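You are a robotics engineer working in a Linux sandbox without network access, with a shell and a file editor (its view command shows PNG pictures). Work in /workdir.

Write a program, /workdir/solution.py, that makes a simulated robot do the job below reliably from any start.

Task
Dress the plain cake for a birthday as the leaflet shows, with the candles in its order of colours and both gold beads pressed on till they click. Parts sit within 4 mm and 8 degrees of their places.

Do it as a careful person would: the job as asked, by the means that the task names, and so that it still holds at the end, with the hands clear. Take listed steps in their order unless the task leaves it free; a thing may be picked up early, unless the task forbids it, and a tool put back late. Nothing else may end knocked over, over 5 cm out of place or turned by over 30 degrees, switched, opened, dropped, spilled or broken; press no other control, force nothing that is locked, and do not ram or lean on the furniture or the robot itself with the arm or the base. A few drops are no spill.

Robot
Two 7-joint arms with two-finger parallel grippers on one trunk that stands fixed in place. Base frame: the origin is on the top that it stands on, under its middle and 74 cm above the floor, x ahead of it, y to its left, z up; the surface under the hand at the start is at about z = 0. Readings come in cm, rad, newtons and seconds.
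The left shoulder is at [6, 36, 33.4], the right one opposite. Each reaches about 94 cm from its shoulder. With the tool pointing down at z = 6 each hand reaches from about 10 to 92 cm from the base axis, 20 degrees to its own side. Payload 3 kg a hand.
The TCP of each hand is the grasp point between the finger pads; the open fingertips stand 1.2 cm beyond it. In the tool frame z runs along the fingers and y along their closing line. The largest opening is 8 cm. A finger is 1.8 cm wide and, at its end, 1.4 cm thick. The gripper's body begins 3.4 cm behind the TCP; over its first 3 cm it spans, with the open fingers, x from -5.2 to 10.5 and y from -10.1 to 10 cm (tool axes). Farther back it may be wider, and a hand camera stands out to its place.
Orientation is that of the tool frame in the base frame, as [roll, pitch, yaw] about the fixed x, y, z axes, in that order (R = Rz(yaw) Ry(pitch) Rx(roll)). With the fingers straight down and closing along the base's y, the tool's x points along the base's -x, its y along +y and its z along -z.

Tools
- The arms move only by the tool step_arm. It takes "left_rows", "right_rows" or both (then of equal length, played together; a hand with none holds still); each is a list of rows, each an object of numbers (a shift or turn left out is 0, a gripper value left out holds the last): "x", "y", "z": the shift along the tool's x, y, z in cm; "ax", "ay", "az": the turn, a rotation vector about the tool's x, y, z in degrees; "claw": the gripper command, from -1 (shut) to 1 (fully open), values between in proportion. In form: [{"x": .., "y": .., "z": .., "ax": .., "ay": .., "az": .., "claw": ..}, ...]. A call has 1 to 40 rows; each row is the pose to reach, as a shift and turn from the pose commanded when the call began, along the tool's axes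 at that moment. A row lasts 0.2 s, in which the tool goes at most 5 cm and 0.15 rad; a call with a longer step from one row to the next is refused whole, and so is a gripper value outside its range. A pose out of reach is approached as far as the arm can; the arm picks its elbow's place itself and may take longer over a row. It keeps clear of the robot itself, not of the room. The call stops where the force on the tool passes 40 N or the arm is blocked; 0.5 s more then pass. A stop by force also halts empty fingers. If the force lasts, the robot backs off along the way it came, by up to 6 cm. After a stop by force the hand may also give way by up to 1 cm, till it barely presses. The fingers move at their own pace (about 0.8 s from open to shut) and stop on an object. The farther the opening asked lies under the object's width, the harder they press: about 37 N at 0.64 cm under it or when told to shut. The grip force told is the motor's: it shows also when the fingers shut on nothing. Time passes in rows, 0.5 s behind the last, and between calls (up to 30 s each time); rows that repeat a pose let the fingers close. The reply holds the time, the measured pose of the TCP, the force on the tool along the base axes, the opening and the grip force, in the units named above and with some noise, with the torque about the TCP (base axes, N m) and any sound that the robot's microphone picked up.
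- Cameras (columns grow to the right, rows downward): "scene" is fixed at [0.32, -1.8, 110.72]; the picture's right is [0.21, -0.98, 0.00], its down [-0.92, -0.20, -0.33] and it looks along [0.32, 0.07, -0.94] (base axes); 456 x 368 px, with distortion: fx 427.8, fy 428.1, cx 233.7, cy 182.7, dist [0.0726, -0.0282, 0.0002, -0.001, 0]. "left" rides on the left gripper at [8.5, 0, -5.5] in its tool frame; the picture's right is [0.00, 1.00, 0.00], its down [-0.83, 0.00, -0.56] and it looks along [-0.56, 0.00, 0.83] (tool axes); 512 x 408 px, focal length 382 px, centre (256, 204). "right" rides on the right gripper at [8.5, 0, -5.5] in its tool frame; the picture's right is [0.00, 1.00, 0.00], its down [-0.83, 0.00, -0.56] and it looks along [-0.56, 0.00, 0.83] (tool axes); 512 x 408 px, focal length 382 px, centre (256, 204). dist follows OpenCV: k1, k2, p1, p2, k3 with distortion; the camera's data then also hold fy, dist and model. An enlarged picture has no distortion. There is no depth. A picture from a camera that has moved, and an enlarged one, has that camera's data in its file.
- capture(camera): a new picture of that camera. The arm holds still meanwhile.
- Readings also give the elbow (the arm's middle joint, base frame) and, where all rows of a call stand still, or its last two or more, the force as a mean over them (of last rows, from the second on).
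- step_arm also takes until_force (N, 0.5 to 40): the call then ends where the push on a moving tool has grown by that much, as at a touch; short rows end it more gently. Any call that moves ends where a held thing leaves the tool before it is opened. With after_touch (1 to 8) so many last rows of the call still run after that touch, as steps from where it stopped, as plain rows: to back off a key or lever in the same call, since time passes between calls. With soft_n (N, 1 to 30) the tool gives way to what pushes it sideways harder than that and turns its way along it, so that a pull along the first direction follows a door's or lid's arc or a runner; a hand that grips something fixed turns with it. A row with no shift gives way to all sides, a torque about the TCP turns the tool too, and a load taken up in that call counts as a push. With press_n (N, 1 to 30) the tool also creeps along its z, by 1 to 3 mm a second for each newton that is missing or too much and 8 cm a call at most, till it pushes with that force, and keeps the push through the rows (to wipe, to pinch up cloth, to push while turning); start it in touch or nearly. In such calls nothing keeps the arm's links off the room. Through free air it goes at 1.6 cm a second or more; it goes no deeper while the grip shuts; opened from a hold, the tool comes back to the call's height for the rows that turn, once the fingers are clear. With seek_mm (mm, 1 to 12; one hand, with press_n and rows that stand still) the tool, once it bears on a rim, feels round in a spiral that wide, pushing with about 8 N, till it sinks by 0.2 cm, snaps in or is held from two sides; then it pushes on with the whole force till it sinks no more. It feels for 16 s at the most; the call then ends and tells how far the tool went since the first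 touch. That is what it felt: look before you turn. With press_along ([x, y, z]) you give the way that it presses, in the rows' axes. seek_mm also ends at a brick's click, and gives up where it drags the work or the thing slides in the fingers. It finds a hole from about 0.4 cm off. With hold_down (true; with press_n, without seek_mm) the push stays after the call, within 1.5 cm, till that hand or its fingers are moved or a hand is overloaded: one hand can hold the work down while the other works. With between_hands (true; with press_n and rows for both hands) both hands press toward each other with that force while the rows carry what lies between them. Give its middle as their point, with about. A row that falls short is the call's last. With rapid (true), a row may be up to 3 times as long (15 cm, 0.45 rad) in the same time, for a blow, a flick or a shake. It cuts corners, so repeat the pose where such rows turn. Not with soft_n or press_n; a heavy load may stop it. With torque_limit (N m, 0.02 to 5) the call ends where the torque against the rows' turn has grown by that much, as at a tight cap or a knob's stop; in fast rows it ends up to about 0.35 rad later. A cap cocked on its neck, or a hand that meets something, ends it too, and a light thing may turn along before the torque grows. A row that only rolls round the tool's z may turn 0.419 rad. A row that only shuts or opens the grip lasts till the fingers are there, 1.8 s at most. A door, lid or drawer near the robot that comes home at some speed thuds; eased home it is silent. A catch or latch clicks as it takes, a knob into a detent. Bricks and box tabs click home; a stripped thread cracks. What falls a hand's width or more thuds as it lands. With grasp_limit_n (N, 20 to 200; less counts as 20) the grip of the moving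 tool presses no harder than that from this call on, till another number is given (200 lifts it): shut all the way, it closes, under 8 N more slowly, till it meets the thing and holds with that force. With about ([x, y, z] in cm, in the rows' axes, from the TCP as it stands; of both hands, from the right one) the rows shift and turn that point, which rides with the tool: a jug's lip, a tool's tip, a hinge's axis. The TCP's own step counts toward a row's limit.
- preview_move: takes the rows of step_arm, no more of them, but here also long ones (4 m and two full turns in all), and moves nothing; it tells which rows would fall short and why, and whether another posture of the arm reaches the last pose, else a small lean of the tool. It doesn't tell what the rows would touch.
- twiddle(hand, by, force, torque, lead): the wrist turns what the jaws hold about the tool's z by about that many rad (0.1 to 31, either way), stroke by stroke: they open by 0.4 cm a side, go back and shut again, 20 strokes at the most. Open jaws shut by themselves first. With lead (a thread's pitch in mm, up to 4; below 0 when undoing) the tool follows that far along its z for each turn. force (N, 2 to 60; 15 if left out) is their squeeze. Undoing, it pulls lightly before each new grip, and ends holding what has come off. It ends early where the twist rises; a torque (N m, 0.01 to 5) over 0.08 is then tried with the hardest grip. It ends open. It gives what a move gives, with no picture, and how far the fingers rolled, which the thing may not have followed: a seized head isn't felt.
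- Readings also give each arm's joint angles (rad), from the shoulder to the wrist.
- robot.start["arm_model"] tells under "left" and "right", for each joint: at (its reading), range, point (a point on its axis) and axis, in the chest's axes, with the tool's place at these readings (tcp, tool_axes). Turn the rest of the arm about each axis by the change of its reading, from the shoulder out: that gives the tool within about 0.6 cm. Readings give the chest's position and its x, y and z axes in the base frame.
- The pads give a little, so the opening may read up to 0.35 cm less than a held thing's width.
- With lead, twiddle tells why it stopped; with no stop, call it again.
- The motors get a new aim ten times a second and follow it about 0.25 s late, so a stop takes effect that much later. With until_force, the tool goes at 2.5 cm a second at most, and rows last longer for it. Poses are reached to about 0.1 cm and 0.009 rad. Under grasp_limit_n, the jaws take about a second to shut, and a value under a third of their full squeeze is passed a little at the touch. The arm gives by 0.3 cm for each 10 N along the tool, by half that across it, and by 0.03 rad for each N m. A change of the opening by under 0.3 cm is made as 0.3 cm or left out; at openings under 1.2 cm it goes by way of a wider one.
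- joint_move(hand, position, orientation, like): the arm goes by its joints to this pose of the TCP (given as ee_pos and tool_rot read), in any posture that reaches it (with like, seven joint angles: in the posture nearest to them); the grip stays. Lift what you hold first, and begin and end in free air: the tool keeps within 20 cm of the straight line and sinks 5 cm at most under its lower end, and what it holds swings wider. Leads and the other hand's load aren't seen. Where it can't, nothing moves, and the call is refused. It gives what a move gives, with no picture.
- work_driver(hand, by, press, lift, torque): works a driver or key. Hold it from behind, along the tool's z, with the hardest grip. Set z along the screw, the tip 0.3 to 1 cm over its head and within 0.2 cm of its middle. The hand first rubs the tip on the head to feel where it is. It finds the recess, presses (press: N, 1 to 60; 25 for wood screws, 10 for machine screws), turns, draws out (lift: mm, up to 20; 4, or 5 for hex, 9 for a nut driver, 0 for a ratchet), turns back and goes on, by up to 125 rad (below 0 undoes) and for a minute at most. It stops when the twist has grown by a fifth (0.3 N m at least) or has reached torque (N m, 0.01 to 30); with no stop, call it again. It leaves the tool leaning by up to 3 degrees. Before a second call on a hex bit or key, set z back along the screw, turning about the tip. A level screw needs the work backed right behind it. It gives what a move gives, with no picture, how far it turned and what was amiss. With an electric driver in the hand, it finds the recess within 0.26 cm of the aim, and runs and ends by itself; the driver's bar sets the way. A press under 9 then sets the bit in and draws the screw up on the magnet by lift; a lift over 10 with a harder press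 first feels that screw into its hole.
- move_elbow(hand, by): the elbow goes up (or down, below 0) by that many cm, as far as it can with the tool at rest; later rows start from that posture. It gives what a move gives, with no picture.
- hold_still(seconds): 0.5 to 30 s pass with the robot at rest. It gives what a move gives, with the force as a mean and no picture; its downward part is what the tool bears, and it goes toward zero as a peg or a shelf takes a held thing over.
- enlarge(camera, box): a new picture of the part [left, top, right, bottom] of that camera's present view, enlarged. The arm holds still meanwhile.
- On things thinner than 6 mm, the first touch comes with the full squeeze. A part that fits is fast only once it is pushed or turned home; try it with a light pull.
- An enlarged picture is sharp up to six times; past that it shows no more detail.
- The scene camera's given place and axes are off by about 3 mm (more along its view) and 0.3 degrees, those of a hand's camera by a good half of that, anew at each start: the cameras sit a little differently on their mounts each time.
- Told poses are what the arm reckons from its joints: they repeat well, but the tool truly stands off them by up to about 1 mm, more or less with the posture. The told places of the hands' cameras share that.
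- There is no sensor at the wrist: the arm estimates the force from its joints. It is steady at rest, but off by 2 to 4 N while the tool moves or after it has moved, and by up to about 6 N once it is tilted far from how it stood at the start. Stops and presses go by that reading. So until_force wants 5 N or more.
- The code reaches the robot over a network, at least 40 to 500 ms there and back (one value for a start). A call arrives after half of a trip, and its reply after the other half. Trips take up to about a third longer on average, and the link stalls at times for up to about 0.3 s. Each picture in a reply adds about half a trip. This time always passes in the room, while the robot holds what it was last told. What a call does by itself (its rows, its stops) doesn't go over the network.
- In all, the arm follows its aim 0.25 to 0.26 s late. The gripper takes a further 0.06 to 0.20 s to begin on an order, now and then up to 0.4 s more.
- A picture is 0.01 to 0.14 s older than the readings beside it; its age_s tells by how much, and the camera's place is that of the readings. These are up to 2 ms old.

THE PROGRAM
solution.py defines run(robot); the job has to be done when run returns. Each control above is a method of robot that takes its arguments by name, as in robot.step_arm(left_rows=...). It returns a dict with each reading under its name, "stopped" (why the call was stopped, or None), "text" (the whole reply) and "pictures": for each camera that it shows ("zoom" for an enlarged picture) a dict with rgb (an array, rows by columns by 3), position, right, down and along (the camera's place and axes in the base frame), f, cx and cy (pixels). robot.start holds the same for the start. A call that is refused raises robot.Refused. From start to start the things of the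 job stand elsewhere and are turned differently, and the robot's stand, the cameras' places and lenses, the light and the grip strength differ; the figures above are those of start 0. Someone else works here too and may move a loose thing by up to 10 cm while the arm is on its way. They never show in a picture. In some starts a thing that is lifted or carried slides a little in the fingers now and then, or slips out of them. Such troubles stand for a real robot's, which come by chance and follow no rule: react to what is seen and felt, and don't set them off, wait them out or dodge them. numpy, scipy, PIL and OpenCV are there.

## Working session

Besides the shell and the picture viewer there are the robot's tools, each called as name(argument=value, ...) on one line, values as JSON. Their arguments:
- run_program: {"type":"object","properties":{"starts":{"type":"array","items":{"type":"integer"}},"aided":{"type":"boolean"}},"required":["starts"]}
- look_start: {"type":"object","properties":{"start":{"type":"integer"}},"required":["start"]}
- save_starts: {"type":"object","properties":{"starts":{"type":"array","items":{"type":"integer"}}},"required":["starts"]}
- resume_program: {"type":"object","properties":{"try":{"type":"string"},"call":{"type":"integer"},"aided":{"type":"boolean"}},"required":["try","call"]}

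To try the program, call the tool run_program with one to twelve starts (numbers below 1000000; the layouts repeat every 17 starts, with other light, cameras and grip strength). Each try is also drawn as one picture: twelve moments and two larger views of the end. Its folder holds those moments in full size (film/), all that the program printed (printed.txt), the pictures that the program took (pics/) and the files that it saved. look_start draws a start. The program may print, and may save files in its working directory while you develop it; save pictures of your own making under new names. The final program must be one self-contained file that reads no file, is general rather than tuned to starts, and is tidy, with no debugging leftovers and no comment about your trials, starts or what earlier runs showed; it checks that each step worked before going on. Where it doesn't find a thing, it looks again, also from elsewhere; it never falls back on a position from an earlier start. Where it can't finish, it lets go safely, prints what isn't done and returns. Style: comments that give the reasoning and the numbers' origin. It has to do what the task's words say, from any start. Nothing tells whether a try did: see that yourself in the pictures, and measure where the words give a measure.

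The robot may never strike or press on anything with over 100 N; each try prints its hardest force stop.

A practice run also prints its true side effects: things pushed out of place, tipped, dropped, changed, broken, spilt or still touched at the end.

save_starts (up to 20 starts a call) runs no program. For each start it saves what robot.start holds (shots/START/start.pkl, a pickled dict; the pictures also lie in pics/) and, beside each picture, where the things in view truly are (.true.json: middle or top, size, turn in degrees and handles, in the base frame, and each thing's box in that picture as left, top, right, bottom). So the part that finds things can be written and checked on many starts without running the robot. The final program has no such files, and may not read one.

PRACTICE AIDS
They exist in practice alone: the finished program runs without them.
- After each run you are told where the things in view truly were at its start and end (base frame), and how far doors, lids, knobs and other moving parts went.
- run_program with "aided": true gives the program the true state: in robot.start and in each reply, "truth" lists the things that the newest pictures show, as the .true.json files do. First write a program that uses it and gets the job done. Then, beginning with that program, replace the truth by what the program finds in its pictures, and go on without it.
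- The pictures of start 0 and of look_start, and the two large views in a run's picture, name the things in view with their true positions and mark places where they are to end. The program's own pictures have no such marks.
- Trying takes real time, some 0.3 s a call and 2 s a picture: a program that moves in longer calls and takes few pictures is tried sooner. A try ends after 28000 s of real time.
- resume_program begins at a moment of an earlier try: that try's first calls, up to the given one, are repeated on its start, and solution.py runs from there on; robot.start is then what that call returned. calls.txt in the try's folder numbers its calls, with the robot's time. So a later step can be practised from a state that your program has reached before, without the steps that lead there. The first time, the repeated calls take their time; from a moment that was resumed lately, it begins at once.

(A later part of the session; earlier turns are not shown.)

```bash
cd /workdir; cat src/p7_plan.py
```

```text
# ---------------------------------------------------------------- planning

# Where an idle hand waits: high on its own side, clear of the boards and of the other arm.
PARKED = {side: pose((30, 1.45 * at[1], 40), tool_rotation(0.3 * np.sign(at[1]), -20 * DEG))
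          for side, at in SHOULDER.items()}
CHANCE = np.random.default_rng(0)
AIR = 2.5       # the room that a hand needs where a move by the joints begins or ends


def cheapest(costs, count=None):
    """The indices of the finite costs, the lowest first."""
    return zip(*np.unravel_index(np.argsort(costs, None)[:np.isfinite(costs).sum()][:count], costs.shape))


def best_posture(side, tool, world, room):
    """The cheapest posture for a tool pose in which the arm keeps that much room, or None."""
    q, cost = postures(side, tool, 150)
    q = q[np.argsort(cost)[:np.isfinite(cost).sum()]][::2]
    q = q[world.allows(side, q)]
    if len(q):
        rooms = world.ball_room(forward(side, q)[1], room + 2)
        for wanted in (room + 2, room):
            if rooms.max() >= wanted - 0.01:
                return q[np.argmax(rooms >= wanted - 0.01)]
    return None


def followed(side, tools, joints):
    """The posture in which an arm ends that goes through these nearby tool poses, or None if it has to jump."""
    for tool in tools[np.linspace(0, len(tools) - 1, 4).astype(int)[1:]]:
        before, joints = joints, posture_near(side, tool, joints)
        if joints is None or np.abs(joints - before).max() > 0.3:
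            return None
    return joints


def body_at(side, joints, opening):
    tool, balls = forward(side, joints)
    return hand_world(tool, opening) + World(balls=balls)


@functools.cache
def parked_joints(side):
    return best_posture(side, PARKED[side], FIXTURES, 1)


@functools.cache
def parked_body(side):
    return body_at(side, parked_joints(side), 8)


class Router:
    """Finds joint angles to pass through on the way to a goal, by growing a tree of free moves from each end."""

    def __init__(self, arm, goal, world):
        self.arm, self.world, self.ends = arm, world, np.array([arm.joints, goal])
        self.bar_radii = np.minimum(0.7 * world.off_barred(arm.side, self.ends).min(0), 0.6)
        self.end_places, self.end_rooms = self.rooms(self.ends)

    def rooms(self, joints):
        tools, balls = forward(self.arm.side, joints)
        balls = np.concatenate([balls, moved_balls(tools, self.arm.load_balls())], 1)
        room = np.minimum(self.world.hand_room(tools, self.arm.opening, 4).min(0), self.world.ball_room(balls, 4))
        barred = (self.world.off_barred(self.arm.side, joints) < self.bar_radii).any(1)
        return tools[:, :3, 3], np.where(barred, -1, room)

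    def reached(self, a, b, wanted):
        """The posture farthest along from a to b that one joint move gets to with the wanted room, or None."""
        steps = along_line(a, b, 0.05)
        places, room = self.rooms(steps)
        # Near both ends of the whole way it is enough to keep most of the room that is there.
        least = (np.minimum(0.6 * self.end_rooms, self.end_rooms - 0.1)
                 + 0.15 * norm(places[:, None] - self.end_places, axis=2)).min(1)
        count = np.argmin(np.append(room >= np.minimum(least, wanted), False))
        while count > 5 or count == len(steps):
            # joint_move takes no way that strays 20 cm from the straight line or sinks 5 cm under its lower end.
            way = places[:count]
            if (norm(way - np.linspace(way[0], way[-1], count), axis=1).max() < 17
                    and way[:, 2].min() > way[[0, -1], 2].min() - 4):
                return steps[count - 1]
            count = count * 2 // 3
        return None

    def aims(self, count):
        """Postures to grow toward: the other end, both ends raised, the parked one, then any near the straight way."""
        side = self.arm.side
        yield self.ends[1]
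        for height in (12, 24):
            for end in self.ends[::-1]:
                raised = posture_near(side, shifted(forward(side, end)[0], EZ * height), end)
                yield parked_joints(side) if raised is None or np.abs(raised - end).max() > 1 else raised
        yield from [parked_joints(side)] * 2
        share = np.clip(CHANCE.uniform(-0.3, 1.3, (4 * count, 1)), 0, 1)
        q = self.ends[0] + share * np.diff(self.ends, axis=0) + CHANCE.normal(0, 0.5, (4 * count, 7))
        q = np.clip(q, LOWEST + 0.15, HIGHEST - 0.15)
        yield from q[self.rooms(q)[1] > 3.9][:count]

    def stops(self):
        for wanted, count in ((3.5, 40), (2, 150)):
            trees = [[[end]] for end in self.ends]      # each entry is a way from that end

            def grown(tree, toward):
                way = min(tree, key=lambda way: norm(way[-1] - toward))
                joints = self.reached(way[-1], toward, wanted)
                if joints is not None:
                    tree.append(way + [joints])
                return joints

            for i, toward in enumerate(self.aims(count)):
                new = grown(trees[i % 2], toward)
                if new is not None and np.array_equal(grown(trees[1 - i % 2], new), new):
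                    return self.shortened(trees[0][-1] + trees[1][-1][-2::-1], wanted)
        raise Trouble(f'the {self.arm.side} arm has no free way')

    def shortened(self, way, wanted):
        if len(way) == 1:
            return []
        i = next((i for i in range(len(way) - 1, 1, -1)
                  if np.array_equal(self.reached(way[0], way[i], wanted), way[i])), 1)
        return [way[i]] + self.shortened(way[i:], wanted)


def viewpoint(arms, world, target, distance, slants, facing=None):
    """The arm and its joint angles for a clear look at a target from about that far and slant (degrees off upright).

    facing is the azimuth, seen from the target, that the camera should best be at.
    """
    yaw, slant, far = (a.ravel() for a in np.meshgrid(np.arange(0, 360, 15) * DEG, np.array(slants) * DEG,
                                                      distance + np.array([0, 6, 14])))
    tools = pose(rotation=tool_rotation(yaw, slant - CAMERA_LEAN))
    tools = shifted(tools, target - apply(tools @ MOUNT, EZ * far[:, None, None])[:, 0])
    common = 0.1 * (far - distance) + 2 * np.abs(slant - slants[0] * DEG)
    common += np.where(world.hand_room(tools, 8, 4).min(0) > 3, 0, np.inf)
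    if facing is not None:
        common += 1 + np.cos(yaw - facing)
    costs = np.array([common + posture_costs(arm.side, tools) + 0.2 * angle_between(tools[:, :3, 1], arm.tool[:3, 1])
                      + 0.02 * norm(target - SHOULDER[arm.side]) for arm in arms])
    for a, i in cheapest(costs):
        both = world + parked_body(OTHER[arms[a].side])
        # An overview is worth having even if something stands in its middle.
        clear = distance > 40 or both.in_sight(apply(tools[i], MOUNT[:3, 3]), target, 4)
        if clear and both.hand_room(tools[i][None], 8, 4).min() > 3:
            joints = best_posture(arms[a].side, tools[i], both, 2)
            if joints is not None:
                return arms[a], joints
    raise Trouble('no place to look from')


def aim(tool, kind, T, held):
    """The tool pose nearest to this one in which a part, held so, is at pose T but for its spin."""
    M = T[:3, :3].T @ tool[:3, :3] @ held[:3, :3]
    spin = np.arctan2(M[1, 0] - M[0, 1], M[0, 0] + M[1, 1])
    return T @ pose(rotation=turn_z(spin if kind.round else np.pi * round(spin / np.pi))) @ inverse(held)


class Stance(NamedTuple):
    """Where a hand takes or leaves a part. It comes from a posture in free air, and straight down the last bit."""
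    tool: np.ndarray
    rise: float             # the height of that last bit
    away: np.ndarray        # the shift from its top to free air
    joints: np.ndarray


class Stances:
    """The tool poses for a part: a row for each grip (or each pose of the part) and a column for each spin.

    Costs are worked out for all at once from the hand's room and the arm's posture. The whole arm and the way up
    are checked only for a pose that is about to be chosen.
    """

    def __init__(self, world, kind, T, grips, rise, shunned=(), rows=True):
        self.world, self.kind, self.rise = world, kind, rise
        spins = kind.spins[:1] if np.all(grips.rough) else kind.spins
        self.tools = (T[..., None, :, :] @ spins @ inverse(grips.held)[..., None, :, :]).reshape(-1, len(spins), 4, 4)
        self.held = np.broadcast_to(grips.held, (len(self.tools), 4, 4))
        self.openings, self.widths = (np.broadcast_to(a, len(self.tools)) for a in (grips.opening, grips.width))
        room = np.zeros((2, *self.tools.shape[:2]))
        free = np.broadcast_to(np.reshape(rows, (-1, 1)), room.shape[1:])
        room[:, free] = world.hand_room(self.tools[free], self.openings[np.nonzero(free)[0]], 2)
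        free = room.min(0) > 0.12
        self.costs = {side: np.full(free.shape, np.inf) for side in SHOULDER}
        for side, costs in self.costs.items() if free.any() else ():
            costs[free] = (0.12 / room[0, free] + 0.4 / room[1, free] + posture_costs(side, self.tools[free])
                           + 0.02 * norm(self.tools[free][:, :3, 3] - SHOULDER[side], axis=1))
        # What has gone wrong before is tried again only for want of anything else.
        for side, tool in shunned:
            near = norm(self.tools[..., :3, 3] - tool[:3, 3], axis=-1) < 1.5
            for costs in self.costs.values():
                costs += near & (np.abs(self.tools[..., :3, 1] @ tool[:3, 1]) > 0.92)
            self.costs[side] += near & (norm(self.tools[..., :3, :3] - tool[:3, :3], axis=-2) < 0.4).all(-1)

    def best(self, side, row=None):
        """The cheapest stance that stands the full check, in one row or in all; or None."""
        costs = self.costs[side] if row is None else self.costs[side][row:row + 1]
        for _ in range(40):
            i, spin = np.unravel_index(np.argmin(costs), costs.shape)
            if np.isinf(costs[i, spin]):
                break
            stance = self.checked(side, i + (row or 0), spin)
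            if stance:
                return stance
            # Poses turned much the same way are likely to fail as well, so others are tried before them.
            tools = self.tools if row is None else self.tools[row:row + 1]
            costs += 0.3 * (norm(tools[..., :3, :3] - tools[i, spin, :3, :3], axis=(-2, -1)) < 0.3)
            costs[i, spin] = np.inf
        costs[:] = np.inf
        return None

    def checked(self, side, row, spin):
        tool, opening = self.tools[row, spin], self.openings[row]
        world = self.world + parked_body(OTHER[side])
        shutting = np.linspace(opening, self.widths[row], 5)
        if self.world.hand_room(np.array([tool] * len(shutting)), shutting, 1).min() < 0.03:
            return None
        low = best_posture(side, tool, world, 0.5)
        if low is None:
            return None
        skin = apply(tool @ self.held[row], self.kind.skin)
        heights = np.concatenate([np.arange(0, 5, 0.5), np.arange(5, 20)])
        outward = unit((tool[:3, 3] - min(SHOULDER.values(), key=lambda at: norm(at - tool[:3, 3]))) * (1, 1, 0))
        # Close to a shoulder there is no room overhead and the arm cannot fold any further, so it rises outward.
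        # By the wall or the leaflet it has to rise inward.
        for more, slope in ((0, 0), (0, 1), (1, 1), (1, 2.5), (0, -0.6)):
            rise = self.rise + more
            beyond = np.maximum(heights - rise, 0)
            away = np.outer(beyond, EZ + slope * outward)
            tools = pose(away + np.outer(heights - beyond, EZ)) @ tool
            balls = moved_balls(tools @ self.held[row], self.kind.balls)
            room, load_room = world.hand_room(tools, opening, 3).min(0), world.ball_room(balls, 3)
            own_room = room_to_hand(apply(inverse(tools), skin), opening).min(1)
            top = np.argmax((np.min([room, load_room, own_room], 0) > AIR) & (heights >= max(5, rise)))
            if not top or min(room[:top].min(), own_room[:top].min()) < 0.1:
                continue
            if slope and load_room[:top][beyond[:top] > 0].min(initial=1) < 0.3:
                continue
            joints = followed(side, tools[:top + 1], low)
            if joints is not None and world.allows(side, joints) and world.ball_room(forward(side, joints)[1], 3) > 1.5:
                return Stance(tool, rise, away[top], joints)
        return None


def sight_costs(kind, held, spare=1):
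    """How ill the hand's camera would see a part, held so, meet its place; inf if that is out of the picture.

    A grip is chosen with something to spare, since the part will not sit in it quite as planned.
    """
    costs = np.zeros(len(held))
    feet = np.array([(0, 0, 0)] if kind.round else [(-6, 0, 0), (6, 0, 0)])
    for below in (0.3, 4):
        seen = apply(inverse(MOUNT) @ held, feet - EZ * below)
        costs[(np.abs(seen[..., :2]) > (1.02 - 0.05 * spare) * HALF_VIEW * seen[..., 2:]).any((1, 2))] = np.inf
    # Holes are best seen from some 40 degrees off upright; a pole's top shows from any side.
    slant = angle_between(apply(inverse(held), MOUNT[:3, 3]) - feet.mean(0), EZ)
    if kind is not BEAD:
        costs[np.abs(slant - 45 * DEG) > (36 - 8 * spare) * DEG] = np.inf
    return costs + 0.8 * np.abs(slant - 38 * DEG) + 0.5 * angle_between(held[:, :3, 2], -EZ)


def elbow_room(world, places):
    """How far places are from all that stands higher than a board, up to the 12 cm that a hand can use."""
    points = places * (1, 1, 0) + EZ * 2
    rooms = [prism.distance(points) for prism in world.prisms if prism.high[2] > 1]
    rooms += [norm(points - ball[:3], axis=1) - ball[3] for ball in world.balls]
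    return np.min(rooms, 0, initial=12)


def for_leaving(grips):
    """To let go, the fingers need to open only a little."""
    return grips._replace(opening=np.where(grips.rough, grips.opening, grips.width + 0.7))


class Meeting(NamedTuple):
    """A hand-over: both arms' postures, with the taker BACK cm short of the part, and its grip."""
    giver: np.ndarray
    taker: np.ndarray
    grip: Grip


BACK = 7


class Planner:
    """Finds how a part gets to its goal: straight from hand to place, by way of the other hand, or laid down anew."""
    # What the last two ways cost on top of a grip; a plain placing costs about 3.
    DETOURS = (7, 12)

    def __init__(self, scene, part, goal, shunned):
        self.scene, self.part, self.kind, self.goal, self.shunned = scene, part, part.kind, goal, shunned
        self.world = scene.world(without=part)

    def at_goal(self, grips, rows=True):
        return Stances(self.world, self.kind, shifted(self.goal, EZ * self.kind.slide), for_leaving(grips),
                       self.kind.entry - self.kind.slide + 2, self.shunned, rows)

    def picking(self):
        """The arm, grip and stance to pick the part up with, such that it can go on from there."""
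        grips, T = self.kind.grips, self.scene.grounded(self.part)
        picks = Stances(self.world, self.kind, self.kind.squared(T), grips, 3.5 if self.part.racked else 1.5,
                        self.shunned)
        sight = sight_costs(self.kind, grips.held)
        usable = np.isfinite(sight + np.minimum(*picks.costs.values()).min(1))
        places = self.at_goal(grips, usable)
        sides, ways = list(SHOULDER), (self.placing, self.handing_over, self.laying_down)
        onward = np.array([[places.costs[side].min(1) + sight, *np.outer(self.DETOURS, np.ones(len(sight)))]
                           for side in sides])
        while True:
            picking = np.array([picks.costs[side].min(1) + grips.cost for side in sides])
            totals = picking[:, None] + onward
            s, way, g = np.unravel_index(np.argmin(totals), totals.shape)
            if np.isinf(totals[s, way, g]):
                return None
            stance = picks.best(sides[s], g)
            if stance and picks.costs[sides[s]][g].min() + grips.cost[g] <= picking[s, g]:
                if ways[way](sides[s], grips.at(g)):
                    return sides[s], grips.at(g), stance
                onward[s, way, g] = np.inf

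    def roomy_grips(self, T):
        """Rough grips that leave the hand room. Few do, so 150 are drawn and each is bettered by small changes."""
        traits = CHANCE.uniform(-1, 1, (30, 150, 7))
        for spread in np.geomspace(0.25, 0.03, 16):
            grips = self.kind.rough_grips(T, traits.reshape(-1, 7))
            tools = T @ inverse(grips.held)
            room = np.min([self.world.hand_room(tools, opening, 0.3) for opening in (grips.opening, grips.width)], (0, 1))
            best = traits[np.argmin((grips.cost - 25 * room).reshape(-1, 150), 0), range(150)]
            traits = np.clip(best + np.append(CHANCE.normal(0, spread, (9, 150, 7)), [0 * best], 0), -1, 1)
        return self.kind.rough_grips(T, best)

    def rough_picking(self):
        """The same for a part that no proper grip can take where it is. It is only carried into the open."""
        T = self.scene.grounded(self.part)
        grips = self.roomy_grips(T)
        picks = Stances(self.world, self.kind, T, grips, 1.5, self.shunned)
        for s, g in cheapest(np.array([picks.costs[side][:, 0] + grips.cost for side in SHOULDER])):
            side, grip = list(SHOULDER)[s], grips.at(g)
            shut = grip._replace(held=self.kind.centred(grip.held))
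            # Off the middle, the part is pushed there by one finger, so its way must be level and free.
            pushed = apply(picks.tools[g, 0] @ np.linspace(grip.held, shut.held, 4), self.kind.skin)
            touching = (self.world.room(pushed + EZ * 0.15, 1) <= 0).mean(1)
            if touching.max() <= touching[0] + 0.01 and (stance := picks.best(side, g)) and self.laying_down(side, shut):
                return side, grip, stance
        return None

    def placing(self, side, grip):
        if grip.rough or np.isinf(sight_costs(self.kind, grip.held[None], spare=0)[0]):
            return None
        return self.at_goal(grip).best(side)

    def takes(self):
        """The grips from above that a taker may use, and their stances at the goal."""
        grips = self.kind.grips
        grips = grips._replace(cost=grips.cost + sight_costs(self.kind, grips.held))
        grips = grips.at(np.isfinite(grips.cost) & (grips.held[:, 2, 2] < -0.85))
        return grips, self.at_goal(grips)

    def handing_over(self, side, grip):
        if len(self.kind.stretches) < 2 or grip.rough:
            return None
        (takes, places), taker = self.takes, OTHER[side]
        costs = takes.cost + places.costs[taker].min(1)
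        rows = np.argsort(costs)[:min(40, np.isfinite(costs).sum())]
        # The giver's hand is thought of as high above the table, so that only the hands are in each other's way.
        giver = pose(EZ * 100)
        tools = giver @ grip.held @ self.kind.spins[::3 if self.kind.round else 1] @ inverse(takes.held[rows])[:, None]
        hand = hand_world(giver, grip.width) + hand_world(giver, grip.opening)
        room = hand.hand_room(tools.reshape(-1, 4, 4), takes.opening[rows].repeat(tools.shape[1]), 2)
        room = room.reshape(2, *tools.shape[:2])
        totals = np.where(room.min(0) > 0.2, costs[rows, None] + 0.2 / (room[0] + 0.01) + 1 / (room[1] + 0.01), np.inf)
        for i, spin in itertools.islice((at for at in cheapest(totals) if places.best(taker, rows[at[0]])), 30):
            tool, take = tools[i, spin], takes.at(rows[i])
            # The taker comes along its own z and the giver leaves along its own.
            steps = pose(np.outer((0.7, 1.5, 3, 5, BACK), EZ))
            passing = np.concatenate([tool @ inverse(steps), steps @ tool])
            if (hand.hand_room(passing, take.opening, 1).min() > 0.2
                    and hand.in_sight(apply(tool, MOUNT[:3, 3]), tool[:3, 3], 2)):
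                joints = self.meeting(side, inverse(giver) @ tool)
                if joints:
                    return Meeting(*joints, take)
        return None

    def meeting(self, side, between):
        """Postures, in the free space over the table's middle, in which the two hands stand so to each other."""
        turns = Rotation.random(150, random_state=0).as_matrix()
        gives = np.concatenate([pose(place, turns) for place in ((36, 0, 42), (44, 0, 50))])
        takes, back = gives @ between, pose(np.linspace(0 * EZ, -EZ * BACK, 4))
        # Each hand should come from its own side, so that the arms don't cross.
        crossing = np.sign(SHOULDER[side][1]) * (gives[:, 1, 2] - takes[:, 1, 2])
        costs = posture_costs(side, gives) + posture_costs(OTHER[side], takes) + 2 * crossing
        for i, in cheapest(costs, 15):
            giver = best_posture(side, gives[i], self.world, 4)
            if giver is None or self.world.hand_room(np.array([gives[i], takes[i]]), 8, 5).min() < 4:
                continue
            taker = best_posture(OTHER[side], takes[i], self.world + body_at(side, giver, 4), 2.5)
            if taker is None or World(balls=forward(side, giver)[1]).hand_room(takes[i][None], 4, 2).min() < 1:
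                continue
            backed = {s: followed(s, tool @ back, q)
                      for s, tool, q in ((side, gives[i], giver), (OTHER[side], takes[i], taker))}
            if all(q is not None and self.world.allows(s, q) and self.world.ball_room(forward(s, q)[1], 4) > 3
                   for s, q in backed.items()):
                return giver, backed[OTHER[side]]
        return None

    def open_places(self):
        """Level places on the table or a board with the most room round them, well apart."""
        # They keep off the table's ends, and off the shoulders, where the arms are cramped.
        grid = np.array([(x, y, 0) for x in range(19, 52, 3) for y in range(-45, 46, 3)], float)
        grid = grid[np.hypot(grid[:, 0] - 6, np.abs(grid[:, 1]) - 36) > 21]
        grid[:, 2] = np.where(self.world.room_to_prisms(grid + EZ * 0.4, 1) > 0, 0, 0.8)
        round_it = np.array([direction(a, np.pi / 2) for a in np.arange(12) * np.pi / 6]) * (self.kind.shape.reach + 1)
        level = np.abs(self.world.room_to_prisms(grid[:, None] + round_it + EZ * 0.3, 1) - 0.3).max(1) < 0.1
        room = level * elbow_room(self.world, grid)
        places = []
        while len(places) < 5 and room.max() > self.kind.shape.reach + 2:
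            places.append(grid[np.argmax(room)])
            room[norm(grid - places[-1], axis=1) < 12] = 0
        return places

    def laying_down(self, side, grip, anyhow=False):
        """A stance to lay the part down at an open place, in a handier rest than it had or out of a tight spot."""
        tilt = angle_between(self.part.origin[:3, 2], EZ) / DEG
        rank = np.argmin(np.abs(np.array(self.kind.rests) - tilt))
        # If it has to go down anyhow, it is let go as near to lying as the grip allows, so that it tips only a little.
        tilts = self.kind.rests + [65, 45, 25, 0] if anyhow else self.kind.rests[:rank + self.part.crowded]
        rests = [self.kind.resting(np.zeros(3), 0, tilt * DEG) for tilt in tilts]
        # Out of a rough grip it is put down just as it lay.
        as_it_lay = self.kind.standing_on(np.zeros(3), self.part.origin[:3, :3])
        for rest in [as_it_lay] if grip.rough else rests + [as_it_lay] * anyhow:
            turned = pose(EZ * 0.1, turn_z(np.arange(12) * np.pi / 6)) @ rest
            alone = Stances(World(), self.kind, shifted(turned[::4], EX * 40), grip, 1.5)
            for place in self.open_places if np.isfinite(np.minimum(*alone.costs.values())).any() else ():
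                poses = shifted(turned, place)
                stance = Stances(self.world, self.kind, poses, for_leaving(grip), 1.5, self.shunned).best(side)
                if stance:
                    return stance
        return None
```

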